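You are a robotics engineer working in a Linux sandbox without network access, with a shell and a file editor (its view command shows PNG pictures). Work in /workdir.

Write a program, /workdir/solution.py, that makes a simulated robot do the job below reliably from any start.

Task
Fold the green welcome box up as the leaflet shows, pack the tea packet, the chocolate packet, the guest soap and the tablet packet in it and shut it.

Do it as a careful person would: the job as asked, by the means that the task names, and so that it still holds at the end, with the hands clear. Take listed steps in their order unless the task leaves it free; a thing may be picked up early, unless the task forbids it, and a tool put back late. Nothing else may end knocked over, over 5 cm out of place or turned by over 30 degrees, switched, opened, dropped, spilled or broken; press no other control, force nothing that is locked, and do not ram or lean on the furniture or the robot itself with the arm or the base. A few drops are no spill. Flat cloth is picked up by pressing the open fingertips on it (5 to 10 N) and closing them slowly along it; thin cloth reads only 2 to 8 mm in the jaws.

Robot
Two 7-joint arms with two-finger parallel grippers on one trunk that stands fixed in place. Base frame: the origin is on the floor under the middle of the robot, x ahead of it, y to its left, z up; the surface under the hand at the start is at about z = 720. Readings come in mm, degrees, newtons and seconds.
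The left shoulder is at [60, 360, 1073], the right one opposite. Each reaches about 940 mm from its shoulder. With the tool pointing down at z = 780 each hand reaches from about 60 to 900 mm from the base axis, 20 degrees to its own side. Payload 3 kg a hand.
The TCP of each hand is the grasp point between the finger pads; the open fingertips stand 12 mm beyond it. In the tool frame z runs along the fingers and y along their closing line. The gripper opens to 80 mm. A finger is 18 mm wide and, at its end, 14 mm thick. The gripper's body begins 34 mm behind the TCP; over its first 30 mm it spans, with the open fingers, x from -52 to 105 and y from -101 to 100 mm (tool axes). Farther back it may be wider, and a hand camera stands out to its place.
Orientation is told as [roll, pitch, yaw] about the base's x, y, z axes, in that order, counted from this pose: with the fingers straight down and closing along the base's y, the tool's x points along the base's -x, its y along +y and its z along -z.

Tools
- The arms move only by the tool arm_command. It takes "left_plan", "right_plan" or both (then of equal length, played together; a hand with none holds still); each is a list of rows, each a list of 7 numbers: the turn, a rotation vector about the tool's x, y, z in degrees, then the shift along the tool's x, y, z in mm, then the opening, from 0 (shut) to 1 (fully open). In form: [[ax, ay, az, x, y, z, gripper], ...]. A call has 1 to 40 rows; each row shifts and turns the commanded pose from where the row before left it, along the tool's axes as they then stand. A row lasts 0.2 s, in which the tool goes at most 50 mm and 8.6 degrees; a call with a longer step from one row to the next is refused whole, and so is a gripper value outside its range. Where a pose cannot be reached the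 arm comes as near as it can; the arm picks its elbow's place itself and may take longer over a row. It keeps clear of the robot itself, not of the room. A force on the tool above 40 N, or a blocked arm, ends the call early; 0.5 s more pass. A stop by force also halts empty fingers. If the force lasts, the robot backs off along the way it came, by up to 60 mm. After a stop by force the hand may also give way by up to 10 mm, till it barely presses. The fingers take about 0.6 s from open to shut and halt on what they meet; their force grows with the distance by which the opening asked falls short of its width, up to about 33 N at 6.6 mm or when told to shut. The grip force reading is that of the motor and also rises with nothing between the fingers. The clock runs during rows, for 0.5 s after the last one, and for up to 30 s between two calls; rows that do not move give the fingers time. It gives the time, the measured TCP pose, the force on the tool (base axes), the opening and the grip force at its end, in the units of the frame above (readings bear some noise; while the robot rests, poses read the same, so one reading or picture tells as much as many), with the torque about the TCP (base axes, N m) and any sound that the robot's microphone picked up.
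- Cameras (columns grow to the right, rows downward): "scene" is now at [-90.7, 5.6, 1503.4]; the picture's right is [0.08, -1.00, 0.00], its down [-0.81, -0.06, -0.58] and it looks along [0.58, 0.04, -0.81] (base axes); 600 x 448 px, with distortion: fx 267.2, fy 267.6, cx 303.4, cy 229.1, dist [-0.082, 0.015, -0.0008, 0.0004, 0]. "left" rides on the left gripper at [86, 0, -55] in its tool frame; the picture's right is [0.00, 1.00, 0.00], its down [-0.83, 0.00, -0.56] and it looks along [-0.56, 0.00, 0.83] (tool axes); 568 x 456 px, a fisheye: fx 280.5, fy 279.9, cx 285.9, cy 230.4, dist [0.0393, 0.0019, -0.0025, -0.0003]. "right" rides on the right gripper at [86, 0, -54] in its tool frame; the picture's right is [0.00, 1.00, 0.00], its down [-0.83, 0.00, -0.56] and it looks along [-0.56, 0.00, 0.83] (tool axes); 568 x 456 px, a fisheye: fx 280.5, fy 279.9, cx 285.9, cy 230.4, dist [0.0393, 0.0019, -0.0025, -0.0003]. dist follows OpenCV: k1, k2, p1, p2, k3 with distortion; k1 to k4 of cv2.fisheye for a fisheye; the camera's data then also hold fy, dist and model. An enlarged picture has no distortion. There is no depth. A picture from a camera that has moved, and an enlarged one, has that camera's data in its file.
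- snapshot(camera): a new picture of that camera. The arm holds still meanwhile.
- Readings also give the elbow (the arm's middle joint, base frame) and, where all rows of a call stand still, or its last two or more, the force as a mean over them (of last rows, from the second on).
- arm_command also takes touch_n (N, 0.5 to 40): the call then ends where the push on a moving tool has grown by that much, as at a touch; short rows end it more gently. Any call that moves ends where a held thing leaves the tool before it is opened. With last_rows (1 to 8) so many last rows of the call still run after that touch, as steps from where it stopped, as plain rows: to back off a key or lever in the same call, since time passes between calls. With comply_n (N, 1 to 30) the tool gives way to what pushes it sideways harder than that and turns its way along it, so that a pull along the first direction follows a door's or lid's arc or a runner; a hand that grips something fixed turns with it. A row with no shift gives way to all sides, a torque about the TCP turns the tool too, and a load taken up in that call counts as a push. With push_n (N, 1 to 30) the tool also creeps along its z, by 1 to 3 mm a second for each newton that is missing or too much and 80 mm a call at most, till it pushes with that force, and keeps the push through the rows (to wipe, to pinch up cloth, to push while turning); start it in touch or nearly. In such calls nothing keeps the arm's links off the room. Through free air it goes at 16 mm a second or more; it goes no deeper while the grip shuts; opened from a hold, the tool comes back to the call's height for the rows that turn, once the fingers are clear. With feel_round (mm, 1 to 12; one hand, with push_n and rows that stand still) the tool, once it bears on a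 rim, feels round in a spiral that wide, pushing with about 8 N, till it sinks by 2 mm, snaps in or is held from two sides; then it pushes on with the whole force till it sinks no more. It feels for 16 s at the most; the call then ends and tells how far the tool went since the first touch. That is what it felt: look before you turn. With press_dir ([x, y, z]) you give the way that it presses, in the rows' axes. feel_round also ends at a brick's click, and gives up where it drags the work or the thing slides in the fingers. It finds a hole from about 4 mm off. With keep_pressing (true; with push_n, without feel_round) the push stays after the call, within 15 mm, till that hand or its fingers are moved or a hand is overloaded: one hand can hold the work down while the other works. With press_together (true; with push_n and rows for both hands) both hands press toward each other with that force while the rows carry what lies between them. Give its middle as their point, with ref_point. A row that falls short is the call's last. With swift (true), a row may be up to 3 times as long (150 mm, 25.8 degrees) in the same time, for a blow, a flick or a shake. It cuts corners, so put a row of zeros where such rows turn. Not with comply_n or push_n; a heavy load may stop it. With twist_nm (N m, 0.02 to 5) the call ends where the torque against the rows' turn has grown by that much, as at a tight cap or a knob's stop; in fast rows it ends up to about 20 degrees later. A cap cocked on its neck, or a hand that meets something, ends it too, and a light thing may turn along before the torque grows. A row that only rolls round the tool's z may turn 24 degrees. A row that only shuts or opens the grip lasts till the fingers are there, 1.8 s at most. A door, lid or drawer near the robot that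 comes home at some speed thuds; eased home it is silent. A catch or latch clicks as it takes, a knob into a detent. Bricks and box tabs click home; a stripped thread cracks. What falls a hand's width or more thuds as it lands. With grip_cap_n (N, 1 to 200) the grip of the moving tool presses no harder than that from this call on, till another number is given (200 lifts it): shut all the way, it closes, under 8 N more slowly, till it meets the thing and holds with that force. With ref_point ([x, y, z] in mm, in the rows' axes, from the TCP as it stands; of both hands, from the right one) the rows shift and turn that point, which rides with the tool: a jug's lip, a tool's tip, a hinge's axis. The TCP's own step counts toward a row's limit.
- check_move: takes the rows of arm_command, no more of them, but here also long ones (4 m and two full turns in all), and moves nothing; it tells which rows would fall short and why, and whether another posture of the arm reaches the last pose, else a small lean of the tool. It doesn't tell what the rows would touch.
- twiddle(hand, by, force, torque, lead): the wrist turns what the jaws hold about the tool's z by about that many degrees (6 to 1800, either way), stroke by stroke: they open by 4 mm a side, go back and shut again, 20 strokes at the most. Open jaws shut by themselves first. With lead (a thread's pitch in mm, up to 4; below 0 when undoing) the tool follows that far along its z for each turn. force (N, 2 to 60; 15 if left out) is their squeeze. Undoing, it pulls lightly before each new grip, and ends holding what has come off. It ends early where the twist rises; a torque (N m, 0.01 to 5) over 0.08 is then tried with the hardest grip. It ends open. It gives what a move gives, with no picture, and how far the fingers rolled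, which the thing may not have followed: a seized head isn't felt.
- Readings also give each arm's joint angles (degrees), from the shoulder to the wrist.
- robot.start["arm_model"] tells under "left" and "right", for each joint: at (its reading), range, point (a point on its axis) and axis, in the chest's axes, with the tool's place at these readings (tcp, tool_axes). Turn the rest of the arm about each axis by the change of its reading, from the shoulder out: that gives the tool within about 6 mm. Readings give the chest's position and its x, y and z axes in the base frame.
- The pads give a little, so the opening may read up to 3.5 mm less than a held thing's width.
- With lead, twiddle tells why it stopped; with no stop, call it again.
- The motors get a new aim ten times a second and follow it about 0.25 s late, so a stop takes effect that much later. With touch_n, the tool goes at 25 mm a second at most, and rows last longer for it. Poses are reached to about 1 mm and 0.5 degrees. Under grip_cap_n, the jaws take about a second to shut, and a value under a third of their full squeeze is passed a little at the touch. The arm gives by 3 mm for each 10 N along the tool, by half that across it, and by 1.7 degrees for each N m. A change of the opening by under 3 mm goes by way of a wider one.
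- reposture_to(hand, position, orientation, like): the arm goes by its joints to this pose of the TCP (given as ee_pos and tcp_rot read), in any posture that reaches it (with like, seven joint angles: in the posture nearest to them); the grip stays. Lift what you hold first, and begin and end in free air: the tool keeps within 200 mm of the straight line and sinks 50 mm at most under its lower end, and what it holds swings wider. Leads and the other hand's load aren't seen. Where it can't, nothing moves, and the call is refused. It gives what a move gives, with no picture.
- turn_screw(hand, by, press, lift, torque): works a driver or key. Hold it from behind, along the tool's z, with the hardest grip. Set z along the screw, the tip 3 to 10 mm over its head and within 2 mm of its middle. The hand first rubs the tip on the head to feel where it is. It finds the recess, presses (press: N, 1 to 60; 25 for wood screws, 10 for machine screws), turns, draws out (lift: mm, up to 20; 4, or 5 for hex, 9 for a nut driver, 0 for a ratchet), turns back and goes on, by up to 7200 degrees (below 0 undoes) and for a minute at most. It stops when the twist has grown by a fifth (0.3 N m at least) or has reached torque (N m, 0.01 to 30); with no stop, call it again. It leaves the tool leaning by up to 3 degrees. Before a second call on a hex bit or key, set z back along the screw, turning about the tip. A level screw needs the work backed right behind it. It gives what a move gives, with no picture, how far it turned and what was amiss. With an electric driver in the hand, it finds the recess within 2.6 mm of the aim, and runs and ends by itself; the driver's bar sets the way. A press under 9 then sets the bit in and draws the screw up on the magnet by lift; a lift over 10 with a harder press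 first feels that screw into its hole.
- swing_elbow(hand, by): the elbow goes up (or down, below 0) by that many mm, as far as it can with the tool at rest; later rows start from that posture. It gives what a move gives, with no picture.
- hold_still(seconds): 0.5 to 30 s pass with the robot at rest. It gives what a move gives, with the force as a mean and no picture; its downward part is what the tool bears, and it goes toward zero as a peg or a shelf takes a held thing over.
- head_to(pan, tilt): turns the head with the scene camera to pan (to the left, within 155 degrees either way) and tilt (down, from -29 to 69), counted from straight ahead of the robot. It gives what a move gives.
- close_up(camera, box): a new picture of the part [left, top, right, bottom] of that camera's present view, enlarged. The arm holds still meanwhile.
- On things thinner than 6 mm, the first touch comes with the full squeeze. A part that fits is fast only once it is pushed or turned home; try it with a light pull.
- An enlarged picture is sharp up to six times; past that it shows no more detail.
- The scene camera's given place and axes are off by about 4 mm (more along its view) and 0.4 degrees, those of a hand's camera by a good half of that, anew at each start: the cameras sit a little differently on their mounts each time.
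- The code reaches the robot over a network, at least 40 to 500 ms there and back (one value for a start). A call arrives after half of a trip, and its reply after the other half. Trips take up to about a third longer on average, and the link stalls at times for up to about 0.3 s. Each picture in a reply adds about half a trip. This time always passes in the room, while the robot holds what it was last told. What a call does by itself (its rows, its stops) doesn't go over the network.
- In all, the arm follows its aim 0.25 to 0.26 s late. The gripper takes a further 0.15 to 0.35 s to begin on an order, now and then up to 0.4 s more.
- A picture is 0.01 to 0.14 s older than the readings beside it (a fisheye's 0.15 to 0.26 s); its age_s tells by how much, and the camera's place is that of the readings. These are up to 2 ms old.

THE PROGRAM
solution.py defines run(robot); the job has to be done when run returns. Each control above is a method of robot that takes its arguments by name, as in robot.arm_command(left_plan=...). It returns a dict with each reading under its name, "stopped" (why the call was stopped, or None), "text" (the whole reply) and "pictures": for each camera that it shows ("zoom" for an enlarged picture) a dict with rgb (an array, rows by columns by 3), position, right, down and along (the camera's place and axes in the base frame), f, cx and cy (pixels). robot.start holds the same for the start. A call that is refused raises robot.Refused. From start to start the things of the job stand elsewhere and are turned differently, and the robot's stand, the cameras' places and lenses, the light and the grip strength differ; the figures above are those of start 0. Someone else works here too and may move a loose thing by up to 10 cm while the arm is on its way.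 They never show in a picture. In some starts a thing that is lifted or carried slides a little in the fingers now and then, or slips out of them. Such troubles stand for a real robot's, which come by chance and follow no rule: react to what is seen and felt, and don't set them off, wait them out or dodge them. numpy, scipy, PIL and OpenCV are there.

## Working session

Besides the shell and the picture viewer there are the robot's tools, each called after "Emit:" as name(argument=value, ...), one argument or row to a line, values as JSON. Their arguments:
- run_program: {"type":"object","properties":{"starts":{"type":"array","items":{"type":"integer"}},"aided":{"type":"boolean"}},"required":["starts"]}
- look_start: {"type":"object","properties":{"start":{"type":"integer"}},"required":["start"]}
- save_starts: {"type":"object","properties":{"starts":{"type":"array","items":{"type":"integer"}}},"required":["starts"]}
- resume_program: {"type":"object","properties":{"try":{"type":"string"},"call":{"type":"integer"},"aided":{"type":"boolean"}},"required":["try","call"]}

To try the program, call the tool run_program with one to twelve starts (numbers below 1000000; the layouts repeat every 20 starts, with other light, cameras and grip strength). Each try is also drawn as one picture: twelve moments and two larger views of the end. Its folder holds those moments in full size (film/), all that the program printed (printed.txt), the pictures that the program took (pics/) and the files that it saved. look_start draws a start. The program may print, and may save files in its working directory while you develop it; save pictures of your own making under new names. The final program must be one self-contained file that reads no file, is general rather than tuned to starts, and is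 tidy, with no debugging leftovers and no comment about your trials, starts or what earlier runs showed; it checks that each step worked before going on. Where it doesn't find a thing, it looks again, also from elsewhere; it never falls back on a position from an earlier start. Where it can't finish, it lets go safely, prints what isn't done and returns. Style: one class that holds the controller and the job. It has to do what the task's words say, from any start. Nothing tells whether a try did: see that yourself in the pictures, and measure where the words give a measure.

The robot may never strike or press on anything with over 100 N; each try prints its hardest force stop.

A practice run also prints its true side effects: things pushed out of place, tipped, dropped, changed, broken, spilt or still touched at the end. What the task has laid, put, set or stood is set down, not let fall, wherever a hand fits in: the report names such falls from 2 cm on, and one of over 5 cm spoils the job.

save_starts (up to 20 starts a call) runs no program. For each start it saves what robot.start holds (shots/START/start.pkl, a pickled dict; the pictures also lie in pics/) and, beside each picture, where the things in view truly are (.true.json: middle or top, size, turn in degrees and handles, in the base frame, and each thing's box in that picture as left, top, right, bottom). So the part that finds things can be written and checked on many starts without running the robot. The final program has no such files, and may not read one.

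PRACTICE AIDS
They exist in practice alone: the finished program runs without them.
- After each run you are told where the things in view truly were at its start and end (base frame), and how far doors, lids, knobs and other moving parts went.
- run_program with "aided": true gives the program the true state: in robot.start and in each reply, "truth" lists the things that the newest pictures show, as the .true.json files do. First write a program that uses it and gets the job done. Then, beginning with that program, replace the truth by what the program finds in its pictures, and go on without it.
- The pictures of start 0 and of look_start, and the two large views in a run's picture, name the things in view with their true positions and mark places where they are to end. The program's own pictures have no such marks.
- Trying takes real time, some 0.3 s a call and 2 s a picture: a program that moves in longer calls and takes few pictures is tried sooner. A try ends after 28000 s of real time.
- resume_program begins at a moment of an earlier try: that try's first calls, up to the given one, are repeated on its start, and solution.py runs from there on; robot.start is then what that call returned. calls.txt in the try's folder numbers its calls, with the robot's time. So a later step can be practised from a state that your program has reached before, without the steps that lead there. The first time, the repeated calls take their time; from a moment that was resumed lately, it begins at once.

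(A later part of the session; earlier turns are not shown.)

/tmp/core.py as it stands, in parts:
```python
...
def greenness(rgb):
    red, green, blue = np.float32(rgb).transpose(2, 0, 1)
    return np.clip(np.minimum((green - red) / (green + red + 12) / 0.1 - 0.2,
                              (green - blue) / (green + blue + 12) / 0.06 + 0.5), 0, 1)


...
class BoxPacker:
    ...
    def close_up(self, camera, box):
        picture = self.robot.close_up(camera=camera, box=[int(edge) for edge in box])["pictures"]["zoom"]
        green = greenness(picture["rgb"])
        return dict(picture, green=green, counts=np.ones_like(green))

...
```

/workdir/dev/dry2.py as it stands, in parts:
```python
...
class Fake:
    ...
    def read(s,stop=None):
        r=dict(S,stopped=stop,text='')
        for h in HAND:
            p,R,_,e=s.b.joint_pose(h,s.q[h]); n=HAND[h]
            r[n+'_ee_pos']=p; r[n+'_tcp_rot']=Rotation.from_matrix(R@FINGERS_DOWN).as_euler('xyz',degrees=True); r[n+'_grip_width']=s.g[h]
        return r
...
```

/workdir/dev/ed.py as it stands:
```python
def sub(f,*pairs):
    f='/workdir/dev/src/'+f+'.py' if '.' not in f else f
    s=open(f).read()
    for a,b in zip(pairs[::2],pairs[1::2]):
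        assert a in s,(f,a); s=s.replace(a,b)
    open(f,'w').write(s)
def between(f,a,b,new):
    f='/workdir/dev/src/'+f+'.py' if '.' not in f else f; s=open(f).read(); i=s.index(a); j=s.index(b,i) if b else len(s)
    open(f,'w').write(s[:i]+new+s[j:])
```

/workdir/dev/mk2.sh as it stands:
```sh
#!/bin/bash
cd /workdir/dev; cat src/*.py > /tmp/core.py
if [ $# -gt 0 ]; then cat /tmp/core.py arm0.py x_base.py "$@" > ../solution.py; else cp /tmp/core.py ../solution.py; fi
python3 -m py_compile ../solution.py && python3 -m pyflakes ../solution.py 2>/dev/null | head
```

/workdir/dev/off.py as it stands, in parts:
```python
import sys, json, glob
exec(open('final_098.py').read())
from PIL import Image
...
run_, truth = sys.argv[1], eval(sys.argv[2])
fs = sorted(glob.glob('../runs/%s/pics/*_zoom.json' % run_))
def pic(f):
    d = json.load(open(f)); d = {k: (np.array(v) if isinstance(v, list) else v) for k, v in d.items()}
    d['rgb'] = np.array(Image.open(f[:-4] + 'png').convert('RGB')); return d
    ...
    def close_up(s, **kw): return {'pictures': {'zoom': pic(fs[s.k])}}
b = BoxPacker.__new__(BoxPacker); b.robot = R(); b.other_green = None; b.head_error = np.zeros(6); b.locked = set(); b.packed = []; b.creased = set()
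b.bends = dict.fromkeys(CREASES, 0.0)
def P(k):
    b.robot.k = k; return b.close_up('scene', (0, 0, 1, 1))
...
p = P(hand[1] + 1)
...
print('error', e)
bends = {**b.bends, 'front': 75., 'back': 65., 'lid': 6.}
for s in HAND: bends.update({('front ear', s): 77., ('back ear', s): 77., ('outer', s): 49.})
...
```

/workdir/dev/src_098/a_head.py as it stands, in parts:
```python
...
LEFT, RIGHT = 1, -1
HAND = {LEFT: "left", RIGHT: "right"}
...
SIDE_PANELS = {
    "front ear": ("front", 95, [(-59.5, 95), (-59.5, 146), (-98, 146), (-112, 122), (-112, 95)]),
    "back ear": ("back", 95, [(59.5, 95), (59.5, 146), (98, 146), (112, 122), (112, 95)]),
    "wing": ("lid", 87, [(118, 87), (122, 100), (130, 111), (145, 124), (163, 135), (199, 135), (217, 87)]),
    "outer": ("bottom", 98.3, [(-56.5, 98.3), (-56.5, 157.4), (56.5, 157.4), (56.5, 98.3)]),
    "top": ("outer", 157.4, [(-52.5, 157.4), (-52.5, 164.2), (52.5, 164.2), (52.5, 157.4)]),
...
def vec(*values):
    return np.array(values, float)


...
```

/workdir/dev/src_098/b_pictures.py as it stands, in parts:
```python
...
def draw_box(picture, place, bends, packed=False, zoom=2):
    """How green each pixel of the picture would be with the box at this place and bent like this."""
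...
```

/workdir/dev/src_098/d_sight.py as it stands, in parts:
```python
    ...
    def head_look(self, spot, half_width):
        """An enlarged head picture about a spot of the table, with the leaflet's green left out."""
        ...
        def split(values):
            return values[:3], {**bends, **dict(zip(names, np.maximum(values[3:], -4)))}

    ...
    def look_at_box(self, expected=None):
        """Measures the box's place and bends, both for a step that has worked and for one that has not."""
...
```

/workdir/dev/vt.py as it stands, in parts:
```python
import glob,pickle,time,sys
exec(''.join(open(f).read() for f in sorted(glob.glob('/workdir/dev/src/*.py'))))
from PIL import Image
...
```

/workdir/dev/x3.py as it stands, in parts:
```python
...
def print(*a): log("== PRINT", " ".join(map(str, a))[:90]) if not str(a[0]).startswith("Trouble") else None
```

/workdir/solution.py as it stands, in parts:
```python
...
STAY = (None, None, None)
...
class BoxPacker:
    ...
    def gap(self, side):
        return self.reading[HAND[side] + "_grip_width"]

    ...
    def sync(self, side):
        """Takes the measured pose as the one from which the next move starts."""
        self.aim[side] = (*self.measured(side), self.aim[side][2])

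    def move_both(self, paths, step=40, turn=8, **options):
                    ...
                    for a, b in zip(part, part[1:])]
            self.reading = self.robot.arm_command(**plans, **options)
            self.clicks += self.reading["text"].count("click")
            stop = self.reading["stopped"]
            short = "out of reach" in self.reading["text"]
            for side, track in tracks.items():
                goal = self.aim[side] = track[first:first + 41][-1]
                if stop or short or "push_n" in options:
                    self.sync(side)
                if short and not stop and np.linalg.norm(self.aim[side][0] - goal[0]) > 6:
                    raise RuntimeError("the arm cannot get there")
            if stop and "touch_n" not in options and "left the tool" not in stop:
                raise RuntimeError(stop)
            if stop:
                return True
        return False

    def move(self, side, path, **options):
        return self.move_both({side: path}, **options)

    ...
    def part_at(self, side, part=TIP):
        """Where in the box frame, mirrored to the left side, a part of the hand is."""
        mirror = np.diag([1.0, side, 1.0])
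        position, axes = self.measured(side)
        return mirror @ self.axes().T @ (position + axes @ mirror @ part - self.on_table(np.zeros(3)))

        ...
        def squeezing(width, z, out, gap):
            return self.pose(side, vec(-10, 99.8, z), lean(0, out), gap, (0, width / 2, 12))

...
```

Emit:
resume_program(
  try="098_start114",
  call=308,
  aided=true,
)

```text
start 114: the program ran to its end; ended at 807 s after 43 calls; force stops 0; side effects: wb box front is still touched; wb box right side is still touched; wb box right inner is still touched; wb box left back ear is still touched; wb box right roll is still touched; picture: runs/101_start114/film.png
truly, at the start (base frame, mm): green welcome box middle [552.0, 18.0, 721.0], turned 144.0 degrees; tea packet middle [598.0, 398.0, 731.0], turned 12.0 degrees; green welcome box inside top [549.0, 14.0, 723.0], turned 144.0 degrees; chocolate packet middle [641.0, 224.0, 728.0], turned -158.0 degrees; guest soap middle [625.0, -278.0, 729.0], turned 164.0 degrees; tablet packet middle [633.0, -381.0, 729.0], turned 102.0 degrees; green welcome box left lid wing middle [539.0, -185.0, 721.0], turned to 0.0 degrees (shut 90.0, open 0.0); green welcome box tuck flap middle [404.0, -185.0, 721.0], turned to -0.0 degrees (shut 90.0, open 0.0); green welcome box left back ear middle [599.0, -121.0, 721.0], turned to 0.0 degrees (shut 90.0, open 0.0); green welcome box lid middle [451.0, -120.0, 721.0], turned to -0.0 degrees (shut 90.0, open 0.0); green welcome box right front ear middle [505.0, 157.0, 721.0], turned to -0.0 degrees (shut 90.0, open 0.0); green welcome box back wall middle [501.0, -52.0, 721.0], turned to -0.0 degrees (shut 90.0, open 0.0); green welcome box left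 outer wall middle [655.0, -58.0, 721.0], turned to -0.0 degrees (shut 90.0, open 0.0); green welcome box left wall top middle [682.0, -77.0, 721.0], turned to 0.0 degrees (shut 90.0, open 0.0); green welcome box left inner wall middle [708.0, -96.0, 721.0], turned to 0.0 degrees (shut 90.0, open 0.0); green welcome box front wall middle [602.0, 87.0, 721.0], turned to 0.0 degrees (shut 90.0, open 0.0)
truly, at the end (base frame, mm): green welcome box middle [508.0, 0.0, 721.0], turned -90.0 degrees; tea packet middle [598.0, 398.0, 731.0], turned 12.0 degrees; green welcome box inside top [512.0, 0.0, 723.0], turned -90.0 degrees; chocolate packet middle [701.0, 336.0, 728.0], turned 178.0 degrees; guest soap middle [536.0, -336.0, 729.0], turned 180.0 degrees; tablet packet middle [633.0, -381.0, 729.0], turned 102.0 degrees; green welcome box right outer wall middle [508.0, -98.0, 751.0], turned to 89.7 degrees (shut 90.0, open 0.0); green welcome box right inner wall middle [508.0, -92.0, 752.0], turned to 91.0 degrees (shut 90.0, open 0.0); green welcome box right front ear middle [477.0, -95.0, 749.0], turned to 89.5 degrees (shut 90.0, open 0.0); green welcome box right wall top middle [508.0, -95.0, 781.0], turned to 89.5 degrees (shut 90.0, open 0.0); green welcome box left front ear middle [477.0, 96.0, 749.0], turned to 87.4 degrees (shut 90.0, open 0.0); green welcome box right back ear middle [540.0, -95.0, 750.0], turned to 89.5 degrees (shut 90.0, open 0.0); green welcome box front wall middle [452.0, 0.0, 751.0], turned to 91.3 degrees (shut 90.0, open 0.0); green welcome box left outer wall middle [508.0, 119.0, 743.0], turned to 45.9 degrees (shut 90.0, open 0.0); green welcome box left back ear middle [540.0, 97.0, 750.0], turned to 86.2 degrees (shut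 90.0, open 0.0); green welcome box left wall top middle [508.0, 142.0, 766.0], turned to 1.1 degrees (shut 90.0, open 0.0)
truly, parts that move: green welcome box left lid wing turns from 90 (shut) to 0 (open) degrees: 0 at the start, -1.5 to 0 on the way, -1.5 at the end; green welcome box tuck flap turns from 90 (shut) to 0 (open) degrees: -0 at the start, -0 to 1.4 on the way, 1.4 at the end; green welcome box left back ear turns from 90 (shut) to 0 (open) degrees: 0 at the start, 0 to 86.2 on the way, 86.2 at the end; green welcome box lid turns from 90 (shut) to 0 (open) degrees: -0 at the start, -0 to 7.9 on the way, 4.5 at the end; green welcome box right front ear turns from 90 (shut) to 0 (open) degrees: -0 at the start, -0 to 89.9 on the way, 89.5 at the end; green welcome box back wall turns from 90 (shut) to 0 (open) degrees: -0 at the start, -0 to 89.7 on the way, 89.6 at the end; green welcome box left outer wall turns from 90 (shut) to 0 (open) degrees: -0 at the start, -0 to 47.3 on the way, 45.9 at the end; green welcome box left wall top turns from 90 (shut) to 0 (open) degrees: 0 at the start, 0 to 1.2 on the way, 1.1 at the end
```

```bash
cd /workdir/dev; cp final_098.py ../solution.py; d=$(ls -td ../runs/* | head -1); echo $d; grep -v "reposture\|\.park" $d/log.txt | sed 's/ J\[[^]]*\]//; s/  */ /g' | cut -c1-230
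```

```text
../runs/101_start114
place [503.9 0. 0. ] left [452.1 67. 757.3] [-1.8 2.1 15.4] right [-9.9 78.3 63.2] frwa:92 lebaea:77 lefrea:88 leouwa:47 ribaea:99 rifrea:90 riinwa:15 riouwa:90 riwato:63 B(508,7,1,t0)
1 t730.0 test.withdraw r[-10. -78.5 63. ] F[ 1. -2. 2.] g51.9 frwa:92 lebaea:77 lefrea:88 leouwa:47 ribaea:100 rifrea:90 riinwa:13 riouwa:90 riwato:64 B(508,7,1,t0)
2 t731.6 test.withdraw r[ -10.7 -100.6 129.5] F[ 1. -1. 0.] g51.9 frwa:92 lebaea:77 lefrea:88 leouwa:47 rifrea:90 riouwa:54 riwato:32 B(508,7,1,t0)
5 t736.7 test.ease l[-52.8 61.1 27.1] F[1. 2. 3.] g2.5 bawa:75 frwa:92 lebaea:77 lefrea:88 leouwa:47 li:5 rifrea:88 riouwa:54 B(507,6,0,t0)
6 t738.0 test.withdraw l[-53.8 60.6 27.4] F[-1. -1. 3.] g37.7 bawa:75 frwa:92 lebaea:77 lefrea:88 leouwa:47 li:5 rifrea:88 riouwa:54 B(507,6,0,t0)
7 t739.6 test.withdraw l[-50. 97. 85.7] F[-0. -0. -0.] g37.7 bawa:74 frwa:74 lebaea:77 lefrea:74 leouwa:47 li:5 rifrea:76 B(507,6,0,t0)
10 snapshot scene test
[507. 6. 0.] lefrea:74 leouwa:47 rifrea:76 riouwa:54 riwato:32 B(507,6,0,t0)
12 t748.0 test.reach l[-84.3 62.4 97.6] F[-0. -0. 1.] g37.7 bawa:74 frwa:74 lebaea:77 lefrea:74 leouwa:47 li:5 rifrea:76 B(507,6,0,t0)
13 t749.5 test.pinch_front l[-68.7 62.5 49.1] F[ 1. -1. 0.] g37.7 bawa:74 frwa:74 lebaea:77 lefrea:74 leouwa:47 li:5 rifrea:76 B(507,6,0,t0)
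14 t750.5 test.pinch_front l[-67.2 62.1 36.5] F[-0. -0. 0.] g37.7 bawa:74 frwa:74 lebaea:77 lefrea:74 leouwa:47 li:5 rifrea:76 B(507,6,0,t0)
15 t751.8 test.pinch_front l[-66.9 62.2 36.7] F[-0. -0. -0.] g2.8 bawa:74 frwa:74 lebaea:77 lefrea:74 leouwa:47 li:5 rifrea:76 B(507,6,0,t0)
16 t752.8 test.pinch_front l[-67.2 61.9 36.5] F[ 0. 1. -0.] g2.8 bawa:74 frwa:74 lebaea:77 lefrea:74 leouwa:47 li:5 rifrea:75 B(505,0,0,t0)
17 t753.8 test.pinch_front l[-66.1 62. 37.9] F[-0. -0. 0.] g2.8 bawa:74 frwa:73 lebaea:77 lefrea:74 leouwa:47 li:4 rifrea:75 B(506,-1,0,t1)
18 t755.1 test.brace l[-61.9 62.2 37.6] F[-0. -0. 0.] g2.8 bawa:74 frwa:82 lebaea:77 lefrea:78 leouwa:47 li:4 rifrea:80 B(505,0,0,t0)
19 t756.3 test.brace l[-62. 62.3 37.6] F[-0. 0. 1.] g7.7 bawa:73 frwa:76 lebaea:77 lefrea:74 leouwa:47 li:4 rifrea:76 B(507,0,-1,t0)
20 t759.8 test.brace l[-59.5 61.9 25.2] F[-0. 0. 0.] g7.7 STOP 15 (left hand): F touch; the commanded pose now lies on bawa:73 frwa:72 lebaea:77 lefrea:74 leouwa:47 li:4 rifrea:74 B(509,0,-1,t0)
21 t761.0 test.brace l[-59.1 62.1 26.4] F[ 1. -0. 3.] g2.6 bawa:73 frwa:81 lebaea:77 lefrea:78 leouwa:46 li:4 rifrea:79 B(506,1,0,t0)
23 t763.9 test.reach r[ 59.4 -198.7 259. ] F[ 1. -0. -0.] g0.0 bawa:73 frwa:82 lebaea:77 lefrea:78 leouwa:46 li:4 rifrea:79 B(505,1,0,t0)
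24 t765.8 test.brace r[160.5 -49.7 191.1] F[1. 0. 1.] g0.0 bawa:73 frwa:82 lebaea:77 lefrea:78 leouwa:46 li:4 B(505,1,0,t0)
25 t768.2 test.brace r[ 51.6 -50.2 195.2] F[ 1. -0. 0.] g0.0 bawa:90 frwa:82 lebaea:86 lefrea:78 leouwa:46 li:7 B(505,1,0,t0)
26 t770.0 test.brace l[-54.3 62.8 27.8] F[-2. 0. 4.] g2.7 bawa:90 frwa:92 lebaea:86 lefrea:88 leouwa:46 li:8 B(506,2,0,t1)
27 t771.1 test.press l[-53.8 61.6 26.7] F[-3. 2. 13.] g2.7 bawa:90 frwa:92 lebaea:86 lefrea:88 leouwa:46 li:8 B(507,1,0,t0)
28 t772.9 test.brace r[ 99.8 -50.2 194.2] F[ 1. 1. -0.] g0.0 bawa:90 frwa:92 lebaea:86 lefrea:88 leouwa:46 li:4 B(507,1,0,t0)
29 t775.6 test.brace r[ 0.3 -200.1 259.6] F[ 0. -2. 0.] g0.0 bawa:90 frwa:92 lebaea:86 lefrea:88 leouwa:46 li:4 rifrea:88 B(508,1,0,t0)
33 t783.4 test.reach r[ -8.2 -220.4 95.3] F[ 0. 0. -0.] g52.2 bawa:90 frwa:92 lebaea:86 lefrea:88 leouwa:46 riwato:31 B(508,1,0,t0)
34 t784.5 test.roll_side r[ -8.9 -206.4 66. ] F[ 0. -0. 1.] g52.2 frwa:92 lebaea:86 lefrea:88 leouwa:46 rifrea:88 riouwa:48 riwato:31 B(508,1,0,t0)
35 t789.1 test.roll_side r[ -9.3 -77. 63.4] F[-1. -1. 2.] g48.6 frwa:92 lebaea:86 lefrea:88 leouwa:46 ribaea:90 rifrea:90 riinwa:13 riouwa:90 riwato:66 B(508,1,0,t0)
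36 t791.2 test.roll_side r[-10.2 -91.5 62.2] F[-0. -0. 3.] g29.0 frwa:92 lebaea:86 lefrea:88 leouwa:46 ribaea:89 rifrea:89 riinwa:9 riouwa:84 riwato:72 B(508,1,0,t0)
37 t794.2 test.roll_side r[-10.4 -91.1 51.2] F[-0. -1. 2.] g18.1 STOP 13 (right hand): the held thing left the tool; the comm frwa:91 lebaea:86 lefrea:87 leouwa:46 ribaea:89 rifrea:90 riinwa:30 riouwa:89 riwato:98 B(508,1,0,t0)
38 t797.3 test.roll_side r[ -9.7 -81.1 28.2] F[ 1. 0. -0.] g36.5 frwa:91 lebaea:86 lefrea:87 leouwa:46 ribaea:89 rifrea:90 riinwa:42 riouwa:89 riwato:98 B(508,1,0,t0)
39 t799.8 test.roll_side r[ -9.5 -89. 23.9] F[3. 2. 4.] g19.9 frwa:91 lebaea:86 lefrea:87 leouwa:46 ribaea:90 rifrea:90 riinwa:76 riouwa:89 riwato:89 B(508,1,0,t0)
40 t801.7 test.roll_side r[-10.1 -94.7 25.4] F[-1. -4. 5.] g9.3 frwa:91 lebaea:86 lefrea:87 leouwa:46 ribaea:90 rifrea:90 riinwa:109 riouwa:90 riwato:71 B(508,0,0,t0)
41 t802.9 test.roll_side r[-10.1 -94.8 25.4] F[ 1. -1. 2.] g9.1 frwa:91 lebaea:86 lefrea:87 leouwa:46 ribaea:90 rifrea:90 riinwa:109 riouwa:90 riwato:71 B(508,0,0,t0)
42 t805.4 test.press_home r[ -9.1 -94.5 15.7] F[-7. -7. 31.] g9.2 heard: click, click frwa:91 lebaea:86 lefrea:87 leouwa:46 ribaea:90 rifrea:90 riinwa:91 riouwa:90 riwato:89 B(508,0,0,t0)
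43 t806.6 test.press_home r[ -9.2 -94.6 15.8] F[ 2. -0. 2.] g9.2 frwa:91 lebaea:86 lefrea:87 leouwa:46 ribaea:90 rifrea:90 riinwa:91 riouwa:90 riwato:90 B(508,0,0,t0)
locked {-1}
```

```bash
cd /workdir/dev; sed -n '/^def greenness/,/^$/p;/^def mismatch/,/^$/p' src/b_pictures.py src/a_head.py; sed -n 28,49p src/d_sight.py; cat > off2.py <<'EOF'
import sys; src = open('off.py').read().split("bends = {**b.bends")[0]; exec(src)
wide = P(0); b.place = vec(*truth)
blank = cv2.dilate(draw_box(wide, b.place, {}, zoom=1), np.ones((9, 9))) > 0
b.other_green = wide, cv2.dilate(np.float32((wide["green"] > 0.3) & ~blank), np.ones((5, 5)))
b.head_error = e; b.head_view = pic(fs[0].replace('007_zoom', '006_scene')) if '007_zoom' in fs[0] else pic(sorted(glob.glob('../runs/%s/pics/*_scene.json' % run_))[1])
b.park = lambda *a: None
b.bends.update({'front': 72., 'back': 64., 'lid': 6.})
for s in HAND: b.bends.update({('front ear', s): 77., ('back ear', s): 77.})
b.place = vec(506, 1, 0); square = dict.fromkeys(("front", "back"), 90); wall = {(name, RIGHT): 90 for name in SIDE_PANELS if name != "wing"}
out = []
for k, ex in [(-7, {('outer', LEFT): 48}), (-6, {('outer', RIGHT): 48})] + [(k, {**square, **wall}) for k in (-5, -4, -3)]:
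    b.robot.k = k; b.look_at_box(ex); p = b.head_look(b.place[:2], 105)
    print(fs[k][-13:], b.place, ' '.join('%s:%d' % (k if isinstance(k, str) else k[0] + 'RL'[k[1] > 0], round(x)) for k, x in b.bends.items() if abs(x) > 12), flush=True)
    out.append(np.uint8(255 * np.clip(np.dstack([draw_box(p, b.place, b.bends, zoom=1), p['green'], 1 - p['counts']]), 0, 1)))
    if k == -5: Image.fromarray(np.hstack(out[1:])).save('/tmp/g_%s.png' % run_[-3:])
EOF
timeout 100 python3 off2.py 098_start114 "(552,18,-126)" 2>&1 | tail -8
```

```text
def greenness(rgb):
    red, green, blue = np.float32(rgb).transpose(2, 0, 1)
    return np.clip(np.minimum((green - red) / (green + red + 12) / 0.1 - 0.2,
                              (green - blue) / (green + blue + 12) / 0.06 + 0.5), 0, 1)

def mismatch(picture, drawing, scale):
    """The difference between a drawing and the picture's green, blurred to a scale."""
    size = picture["green"].shape[1] // scale, picture["green"].shape[0] // scale
    drawn, seen, counts = (cv2.resize(image, size, interpolation=cv2.INTER_AREA)
                           for image in (drawing, picture["green"], picture["counts"]))
    return cv2.GaussianBlur((drawn / np.float32(255) - seen) * counts, (0, 0), 1).ravel() * scale ** 1.5

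    def misfit(self, picture, place, bends, scale=4):
        return np.sum(mismatch(picture, draw_box(picture, place, bends, bool(self.packed), 1), scale) ** 2)

    def guess_place(self, picture, bends, turns):
        """The best of the places, turned by these angles, that centre the box on the largest green patch."""
        view, spots = overhead(picture, vec(*self.place[:2], 0), 420, cell=4)
        _, labels, stats, _ = cv2.connectedComponentsWithStats(np.uint8(cv2.blur(greenness(view), (3, 3)) > 0.5))
        if len(stats) < 2:
            raise RuntimeError("the box is not in view")
        seen = spots[labels == 1 + stats[1:, cv2.CC_STAT_AREA].argmax()].mean(0)
        places = [self.place]
        for turn in turns:
            place = self.place + (0, 0, turn)
            drawn, _ = overhead(dict(picture, rgb=draw_box(picture, place, bends, zoom=1)),
                                vec(*self.place[:2], 0), 420, cell=4)
            places.append(place + np.r_[seen - spots[drawn > 0].mean(0), 0])
        return min(places, key=lambda place: self.misfit(picture, place, bends, 8))

    @staticmethod
    def fit_blank(picture, place):
        return fit(lambda values, scale: mismatch(picture, draw_box(picture, values, {}), scale), place, (1, 1, 0.3))

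hand [-0.5 -2.6 -0.1] [-0.   1.5 -0.1] mean [-0.3 -0.5 -0.1] raw head [-7.3 -5.1 -0.1]
error [6.7 4.6 0.3 0.6 0.2 0.3]
290_zoom.json [508.2   0.5  -0.6] front:70 back:64 front earL:77 back earL:78 outerL:52 front earR:78 back earR:85
323_zoom.json [509.3  -1.3   1.6] front:69 back:64 front earL:79 back earL:77 outerL:49 front earR:74 back earR:86 outerR:100
372_zoom.json [509.4   4.5   0.3] front:74 back:77 front earL:78 back earL:77 outerL:45 front earR:51 back earR:50 outerR:57 topR:90 innerR:50
421_zoom.json [509.8   3.8  -0.6] front:75 back:75 front earL:78 back earL:78 outerL:43 front earR:41 back earR:41 outerR:54 topR:99
470_zoom.json [508.5   2.1  -0.2] front:75 back:77 front earL:77 back earL:78 outerL:42 front earR:43 back earR:42 outerR:55 topR:98
```

View /tmp/g_114.png

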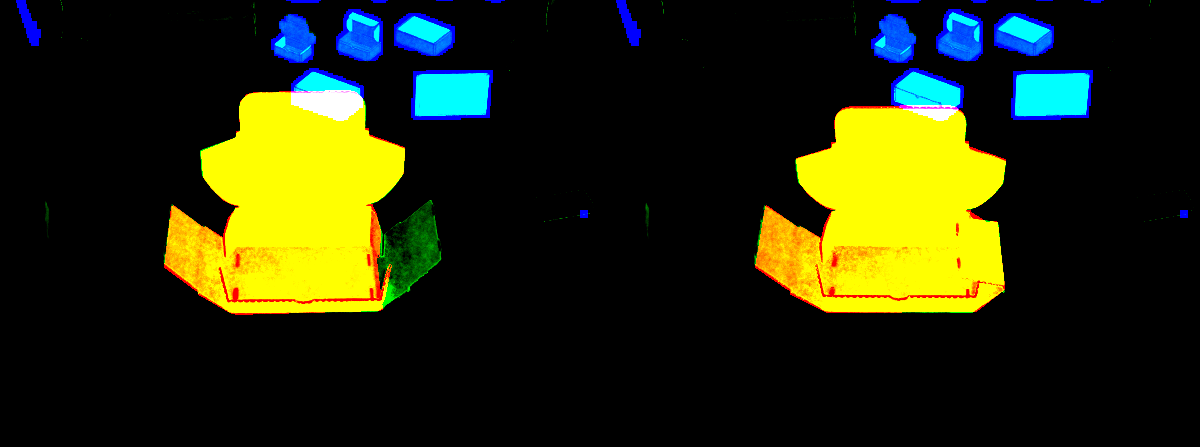

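```bash
cd /workdir/dev; grep -n 'greenness\|"green"' src/*.py | cut -c1-150; nproc; python3 - <<'EOF'
from ed import *
import glob
f=[x for x in glob.glob('src/*.py') if 'def greenness' in open(x).read()][0][4:-3]
sub(f,'''def greenness(rgb):
''','''def greenness(rgb, bluish=False):
    """How much each pixel looks like the card; with bluish, also where daylight tints it like the tablet packet."""
''','''(green - blue) / (green + blue + 12) / 0.06 + 0.5), 0, 1)''','''(green - blue) / (green + blue + 12) / 0.06 + (1.6 if bluish else 0.5)), 0, 1)''')
sub('d_sight','''        green = greenness(picture["rgb"])
''','''        green = greenness(picture["rgb"], bluish=self.cleared)
''')
EOF
cat src/*.py > /tmp/core.py; sed -i "s#exec(open('final_098.py').read())#exec(open('/tmp/core.py').read())#; s#b.packed = \[\];#b.packed = []; b.cleared = False;#" off.py; sed -i 's#^b.park = #b.cleared = True; b.park = #; s#for k in (-5, -4, -3)#for k in (-5,)#' off2.py
export OMP_NUM_THREADS=1; (timeout 50 python3 off2.py 098_start114 "(552,18,-126)" 2>&1 | tail -3) &
python3 - <<'EOF'
exec(open('/tmp/core.py').read())
import glob
from PIL import Image
rows=[]
for r in sorted(glob.glob('../runs/09[78]_start*')):
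    fs=sorted(glob.glob(r+'/pics/*_zoom.png')); f=min(fs,key=lambda f:abs(int(f.split('/')[-1].split('_')[0])-(320 if '098' in r else 285)))
    im=np.array(Image.open(f).convert('RGB')); a,b=greenness(im),greenness(im,True)
    rows.append(cv2.resize(np.uint8(255*np.dstack([b,a,a])),(300,224),interpolation=cv2.INTER_AREA))
rows=rows[:20]
Image.fromarray(np.vstack([np.hstack(rows[i:i+5]) for i in range(0,20,5)])).save('/tmp/m.png')
EOF
wait
```

```text
src/b_pictures.py:46:def greenness(rgb):
src/b_pictures.py:94:    size = picture["green"].shape[1] // scale, picture["green"].shape[0] // scale
src/b_pictures.py:96:                           for image in (drawing, picture["green"], picture["counts"]))
src/b_pictures.py:145:        foreign = sum(shares.values()) + cv2.blur(greenness(view), top) / 3
src/d_sight.py:6:        green = greenness(picture["rgb"])
src/d_sight.py:17:            rows, columns = np.indices(picture["green"].shape)
src/d_sight.py:34:        _, labels, stats, _ = cv2.connectedComponentsWithStats(np.uint8(cv2.blur(greenness(view), (3, 3)) > 0.5))
src/d_sight.py:111:        brightness = np.nanpercentile(np.where(greenness(view) < 0.3, view[..., 1], np.nan)[60:200], 75, axis=1)
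src/d_sight.py:120:        _, labels, stats, _ = cv2.connectedComponentsWithStats(np.uint8(cv2.blur(greenness(view), (3, 3)) > 0.5))
src/d_sight.py:128:            rise = np.diff(greenness(view[:100, 50:150]).mean(1))
src/d_sight.py:182:        self.other_green = wide, cv2.dilate(np.float32((wide["green"] > 0.3) & ~blank), np.ones((5, 5)))
2
290_zoom.json [508.6   1.2  -0.7] front:70 back:65 front earL:77 back earL:79 outerL:53 front earR:78 back earR:78
323_zoom.json [509.5   1.8   0.6] front:69 back:65 front earL:77 back earL:80 outerL:51 front earR:77 back earR:78 outerR:52
372_zoom.json [509.6   6.3  -0.5] front:74 back:78 front earL:78 back earL:80 outerL:47 front earR:39 back earR:39 outerR:54 topR:130
```

View /tmp/m.png

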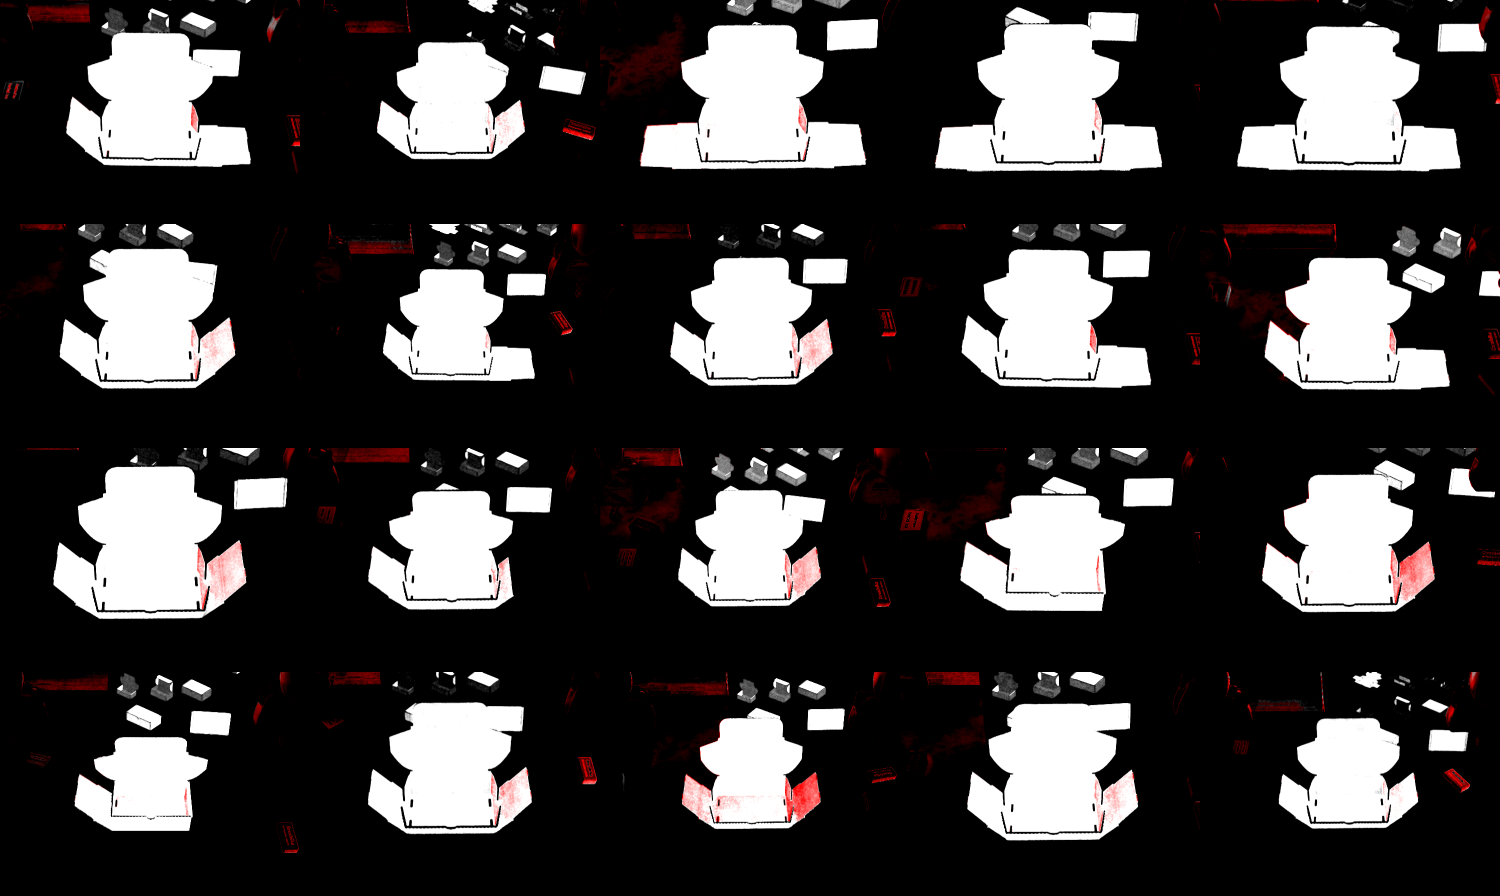

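```bash
cd /workdir/dev; python3 - <<'EOF'
from ed import *
sub('b_pictures','(1.6 if bluish else 0.5)','(1.4 if bluish else 0.5)')
sub('g_walls','''        self.sync(side)
        self.move(side, [squeezing(self.gap(side), self.part_at(side)[2], 0, 0), STAY, STAY], grip_cap_n=10)
''','''        self.bends["inner", side] = 70
        self.sync(side)
        self.move(side, [squeezing(self.gap(side), self.part_at(side)[2], 0, 0), STAY, STAY], grip_cap_n=10)
''')
EOF
./mk2.sh; cp ../solution.py final_102.py; rm -rf src_102; cp -r src src_102; diff final_098.py ../solution.py; awk 'length>120' ../solution.py; (timeout 25 python3 dry2.py 2>&1 | tail -4 | cut -c1-200)
```

```text
220c220,221
< def greenness(rgb):
---
> def greenness(rgb, bluish=False):
>     """How much each pixel looks like the card; with bluish, also where daylight tints it like the tablet packet."""
223c224
<                               (green - blue) / (green + blue + 12) / 0.06 + 0.5), 0, 1)
---
>                               (green - blue) / (green + blue + 12) / 0.06 + (1.4 if bluish else 0.5)), 0, 1)
575c576
<         green = greenness(picture["rgb"])
---
>         green = greenness(picture["rgb"], bluish=self.cleared)
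1393,1395c1394,1397
<         self.move(side, [hooking((90, 62, 14), 14, 20, 9), STAY, STAY], step=4)
<         self.move(side, [hooking((90, 92, 14), 13, 20, 9), hooking((90, 92, 14), 13, 20, 1), STAY, STAY, STAY,
<                          hooking((90, 114, 14), 12, 20), STAY, STAY], step=3, touch_n=22)
---
>         self.move(side, [hooking((90, 62, 16), 28, 28, 2), hooking((90, 62, 14), 14, 28, 5), STAY, STAY],
>                   step=4, turn=3)
>         self.move(side, [hooking((90, 92, 14), 13, 28, 5), hooking((90, 92, 14), 13, 24, 1), STAY, STAY, STAY,
>                          hooking((90, 114, 14), 12, 20), STAY, STAY], step=3, turn=3, touch_n=22)
1406a1409
>         self.bends["inner", side] = 70
fold the left wing -269 {'wr': 406, 'el': -420, 'm1': (26, 4), 'm-1': (21, 4), 'err': 0, 'fast': 12, 'rows': 74}
fold the right wing -323 {'wr': 277, 'el': -368, 'm1': (9, 4), 'm-1': (26, 4), 'err': 0, 'fast': 10, 'rows': 91}
lower the lid -281 {'wr': 541, 'el': -372, 'm1': (23, 4), 'm-1': (23, 4), 'err': 0, 'fast': 8, 'rows': 54}
shut the lid -339 {'wr': 300, 'el': -424, 'm1': (15, 4), 'm-1': (26, 4), 'err': 0, 'fast': 20, 'rows': 87}
```

Emit:
run_program(
  starts=[120,123,124,127,128,130,132,134,136,139],
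)

```text
start 120: the program ran to its end; ended at 1157 s after 537 calls; force stops 1, the hardest at 40 N; side effects: none; picture: runs/102_start120/film.png
truly, at the start (base frame, mm): green welcome box middle [365.0, 25.0, 721.0], turned -88.0 degrees; tea packet middle [620.0, 201.0, 731.0], turned 140.0 degrees; green welcome box inside top [369.0, 25.0, 723.0], turned -88.0 degrees; chocolate packet middle [545.0, 311.0, 728.0], turned -176.0 degrees; guest soap middle [633.0, -224.0, 729.0], turned -53.0 degrees; tablet packet middle [533.0, -238.0, 729.0], turned 161.0 degrees; green welcome box right lid wing middle [539.0, -79.0, 721.0], turned to 0.0 degrees (shut 90.0, open 0.0); green welcome box right back ear middle [453.0, -93.0, 721.0], turned to 0.0 degrees (shut 90.0, open 0.0); green welcome box right inner wall middle [370.0, -168.0, 721.0], turned to 0.0 degrees (shut 90.0, open 0.0); green welcome box right wall top middle [369.0, -136.0, 721.0], turned to 0.0 degrees (shut 90.0, open 0.0); green welcome box right outer wall middle [368.0, -103.0, 721.0], turned to -0.0 degrees (shut 90.0, open 0.0); green welcome box left lid wing middle [533.0, 138.0, 721.0], turned to 0.0 degrees (shut 90.0, open 0.0); green welcome box left back ear middle [447.0, 147.0, 721.0], turned to 0.0 degrees (shut 90.0, open 0.0); green welcome box left inner wall middle [360.0, 218.0, 721.0], turned to 0.0 degrees (shut 90.0, open 0.0); green welcome box left wall top middle [361.0, 185.0, 721.0], turned to 0.0 degrees (shut 90.0, open 0.0); welcome box leaflet middle [800.0, -63.0, 853.0], turned -91.0 degrees
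truly, at the end (base frame, mm): green welcome box middle [510.0, -1.0, 721.0], turned -90.0 degrees; tea packet middle [506.0, 35.0, 734.0], turned 179.0 degrees; green welcome box inside top [514.0, -1.0, 723.0], turned -90.0 degrees; chocolate packet middle [507.0, 37.0, 753.0], turned 180.0 degrees; guest soap middle [513.0, -38.0, 732.0], turned -1.0 degrees; tablet packet middle [512.0, -41.0, 751.0], turned 179.0 degrees; green welcome box right wall top middle [509.0, -96.0, 781.0], turned to 87.5 degrees (shut 90.0, open 0.0); green welcome box left wall top middle [510.0, 95.0, 781.0], turned to 90.1 degrees (shut 90.0, open 0.0); green welcome box right outer wall middle [509.0, -99.0, 751.0], turned to 89.5 degrees (shut 90.0, open 0.0); green welcome box left outer wall middle [510.0, 98.0, 751.0], turned to 89.5 degrees (shut 90.0, open 0.0); green welcome box right front ear middle [477.0, -96.0, 750.0], turned to 89.5 degrees (shut 90.0, open 0.0); green welcome box left front ear middle [478.0, 95.0, 750.0], turned to 89.5 degrees (shut 90.0, open 0.0); green welcome box right lid wing middle [509.0, -88.0, 758.0], turned to 88.9 degrees (shut 90.0, open 0.0); green welcome box left lid wing middle [510.0, 87.0, 758.0], turned to 88.9 degrees (shut 90.0, open 0.0); green welcome box right inner wall middle [509.0, -92.0, 752.0], turned to 91.8 degrees (shut 90.0, open 0.0); green welcome box left inner wall middle [510.0, 91.0, 752.0], turned to 89.2 degrees (shut 90.0, open 0.0)
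truly, parts that move: green welcome box right lid wing turns from 90 (shut) to 0 (open) degrees: 0 at the start, 0 to 130.2 on the way, 88.9 at the end; green welcome box right back ear turns from 90 (shut) to 0 (open) degrees: 0 at the start, -4.4 to 136.2 on the way, 89.5 at the end; green welcome box right inner wall turns from 90 (shut) to 0 (open) degrees: 0 at the start, 0 to 109.6 on the way, 91.8 at the end; green welcome box right wall top turns from 90 (shut) to 0 (open) degrees: 0 at the start, -0.7 to 93 on the way, 87.5 at the end; green welcome box right outer wall turns from 90 (shut) to 0 (open) degrees: -0 at the start, -0.3 to 100.2 on the way, 89.5 at the end; green welcome box left lid wing turns from 90 (shut) to 0 (open) degrees: 0 at the start, -1.3 to 126.4 on the way, 88.9 at the end; green welcome box left back ear turns from 90 (shut) to 0 (open) degrees: 0 at the start, -1.2 to 133.3 on the way, 89.5 at the end; green welcome box left inner wall turns from 90 (shut) to 0 (open) degrees: 0 at the start, 0 to 105.4 on the way, 89.2 at the end
Trouble while trying to roll in the left wall: stopped in row 5 (right hand): the force on the tool passed its limit at 40 N (the readings are from after the stop); the commanded pose is now the measured one
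The box is folded, packed and shut.

start 123: the program ran to its end; ended at 1189 s after 525 calls; force stops 2, the hardest at 40 N; side effects: none; picture: runs/102_start123/film.png
truly, at the start (base frame, mm): green welcome box middle [447.0, 24.0, 721.0], turned -6.0 degrees; tea packet middle [718.0, 220.0, 731.0], turned 105.0 degrees; green welcome box inside top [448.0, 28.0, 723.0], turned -6.0 degrees; chocolate packet middle [698.0, 352.0, 728.0], turned 2.0 degrees; guest soap middle [469.0, -322.0, 729.0], turned 5.0 degrees; tablet packet middle [593.0, -278.0, 729.0], turned 77.0 degrees; green welcome box right front ear middle [558.0, -72.0, 721.0], turned to -0.0 degrees (shut 90.0, open 0.0); green welcome box right lid wing middle [573.0, 183.0, 721.0], turned to 0.0 degrees (shut 90.0, open 0.0); green welcome box front wall middle [439.0, -61.0, 721.0], turned to 0.0 degrees (shut 90.0, open 0.0); green welcome box tuck flap middle [473.0, 274.0, 721.0], turned to -0.0 degrees (shut 90.0, open 0.0); green welcome box right outer wall middle [575.0, 11.0, 721.0], turned to -0.0 degrees (shut 90.0, open 0.0); green welcome box right wall top middle [607.0, 8.0, 721.0], turned to 0.0 degrees (shut 90.0, open 0.0); green welcome box right inner wall middle [640.0, 4.0, 721.0], turned to 0.0 degrees (shut 90.0, open 0.0); green welcome box lid middle [465.0, 194.0, 721.0], turned to -0.0 degrees (shut 90.0, open 0.0); green welcome box right back ear middle [575.0, 96.0, 721.0], turned to 0.0 degrees (shut 90.0, open 0.0); welcome box leaflet middle [857.0, -124.0, 853.0], turned -86.0 degrees
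truly, at the end (base frame, mm): green welcome box middle [512.0, 0.0, 721.0], turned -90.0 degrees; tea packet middle [510.0, 34.0, 734.0], turned 179.0 degrees; green welcome box inside top [516.0, 0.0, 723.0], turned -90.0 degrees; chocolate packet middle [509.0, 35.0, 753.0], turned 1.0 degrees; tablet packet middle [509.0, -40.0, 751.0], turned 0.0 degrees; green welcome box right wall top middle [512.0, -95.0, 781.0], turned to 83.2 degrees (shut 90.0, open 0.0); green welcome box left wall top middle [511.0, 95.0, 781.0], turned to 88.6 degrees (shut 90.0, open 0.0); green welcome box left outer wall middle [511.0, 99.0, 751.0], turned to 89.5 degrees (shut 90.0, open 0.0); green welcome box right outer wall middle [512.0, -98.0, 751.0], turned to 89.6 degrees (shut 90.0, open 0.0); green welcome box right front ear middle [480.0, -95.0, 750.0], turned to 89.5 degrees (shut 90.0, open 0.0); green welcome box left front ear middle [479.0, 95.0, 750.0], turned to 89.5 degrees (shut 90.0, open 0.0); green welcome box left lid wing middle [511.0, 88.0, 758.0], turned to 88.9 degrees (shut 90.0, open 0.0); green welcome box right lid wing middle [512.0, -87.0, 758.0], turned to 88.9 degrees (shut 90.0, open 0.0); green welcome box right inner wall middle [512.0, -91.0, 752.0], turned to 96.0 degrees (shut 90.0, open 0.0); green welcome box left inner wall middle [511.0, 92.0, 752.0], turned to 90.7 degrees (shut 90.0, open 0.0); green welcome box left back ear middle [542.0, 95.0, 749.0], turned to 89.5 degrees (shut 90.0, open 0.0)
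truly, parts that move: green welcome box right front ear turns from 90 (shut) to 0 (open) degrees: -0 at the start, -0 to 131.5 on the way, 89.5 at the end; green welcome box right lid wing turns from 90 (shut) to 0 (open) degrees: 0 at the start, 0 to 136.4 on the way, 88.9 at the end; green welcome box front wall turns from 90 (shut) to 0 (open) degrees: 0 at the start, 0 to 126.5 on the way, 89.1 at the end; green welcome box tuck flap turns from 90 (shut) to 0 (open) degrees: -0 at the start, -0 to 106.2 on the way, 90 at the end; green welcome box right outer wall turns from 90 (shut) to 0 (open) degrees: -0 at the start, -0.7 to 99.9 on the way, 89.6 at the end; green welcome box right wall top turns from 90 (shut) to 0 (open) degrees: 0 at the start, -0.7 to 89.4 on the way, 83.2 at the end; green welcome box right inner wall turns from 90 (shut) to 0 (open) degrees: 0 at the start, 0 to 110 on the way, 96 at the end; green welcome box lid turns from 90 (shut) to 0 (open) degrees: -0 at the start, -0 to 89.6 on the way, 89.6 at the end
Trouble while trying to lift the front edge: stopped in row 3 (right hand): the force on the tool passed its limit at 40 N (the readings are from after the stop); the commanded pose is now the measured one
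The box is folded, packed and shut.

start 124: the program ran to its end; ended at 1244 s after 528 calls; force stops 1, the hardest at 40 N; side effects: none; picture: runs/102_start124/film.png
truly, at the start (base frame, mm): green welcome box middle [476.0, -33.0, 721.0], turned -92.0 degrees; tea packet middle [737.0, 202.0, 731.0], turned 171.0 degrees; green welcome box inside top [480.0, -34.0, 723.0], turned -92.0 degrees; chocolate packet middle [468.0, 262.0, 728.0], turned 173.0 degrees; guest soap middle [642.0, -229.0, 729.0], turned -175.0 degrees; tablet packet middle [617.0, -404.0, 729.0], turned -101.0 degrees; green welcome box left lid wing middle [651.0, 70.0, 721.0], turned to 0.0 degrees (shut 90.0, open 0.0); green welcome box left back ear middle [565.0, 84.0, 721.0], turned to 0.0 degrees (shut 90.0, open 0.0); green welcome box left inner wall middle [482.0, 160.0, 721.0], turned to -0.0 degrees (shut 90.0, open 0.0); green welcome box left wall top middle [481.0, 127.0, 721.0], turned to -0.0 degrees (shut 90.0, open 0.0); green welcome box left outer wall middle [480.0, 94.0, 721.0], turned to -0.0 degrees (shut 90.0, open 0.0); green welcome box lid middle [647.0, -39.0, 721.0], turned to -0.0 degrees (shut 90.0, open 0.0); green welcome box tuck flap middle [727.0, -41.0, 721.0], turned to -0.0 degrees (shut 90.0, open 0.0); green welcome box right back ear middle [557.0, -156.0, 721.0], turned to 0.0 degrees (shut 90.0, open 0.0); green welcome box right inner wall middle [470.0, -227.0, 721.0], turned to -0.0 degrees (shut 90.0, open 0.0); green welcome box back wall middle [562.0, -36.0, 721.0], turned to 0.0 degrees (shut 90.0, open 0.0)
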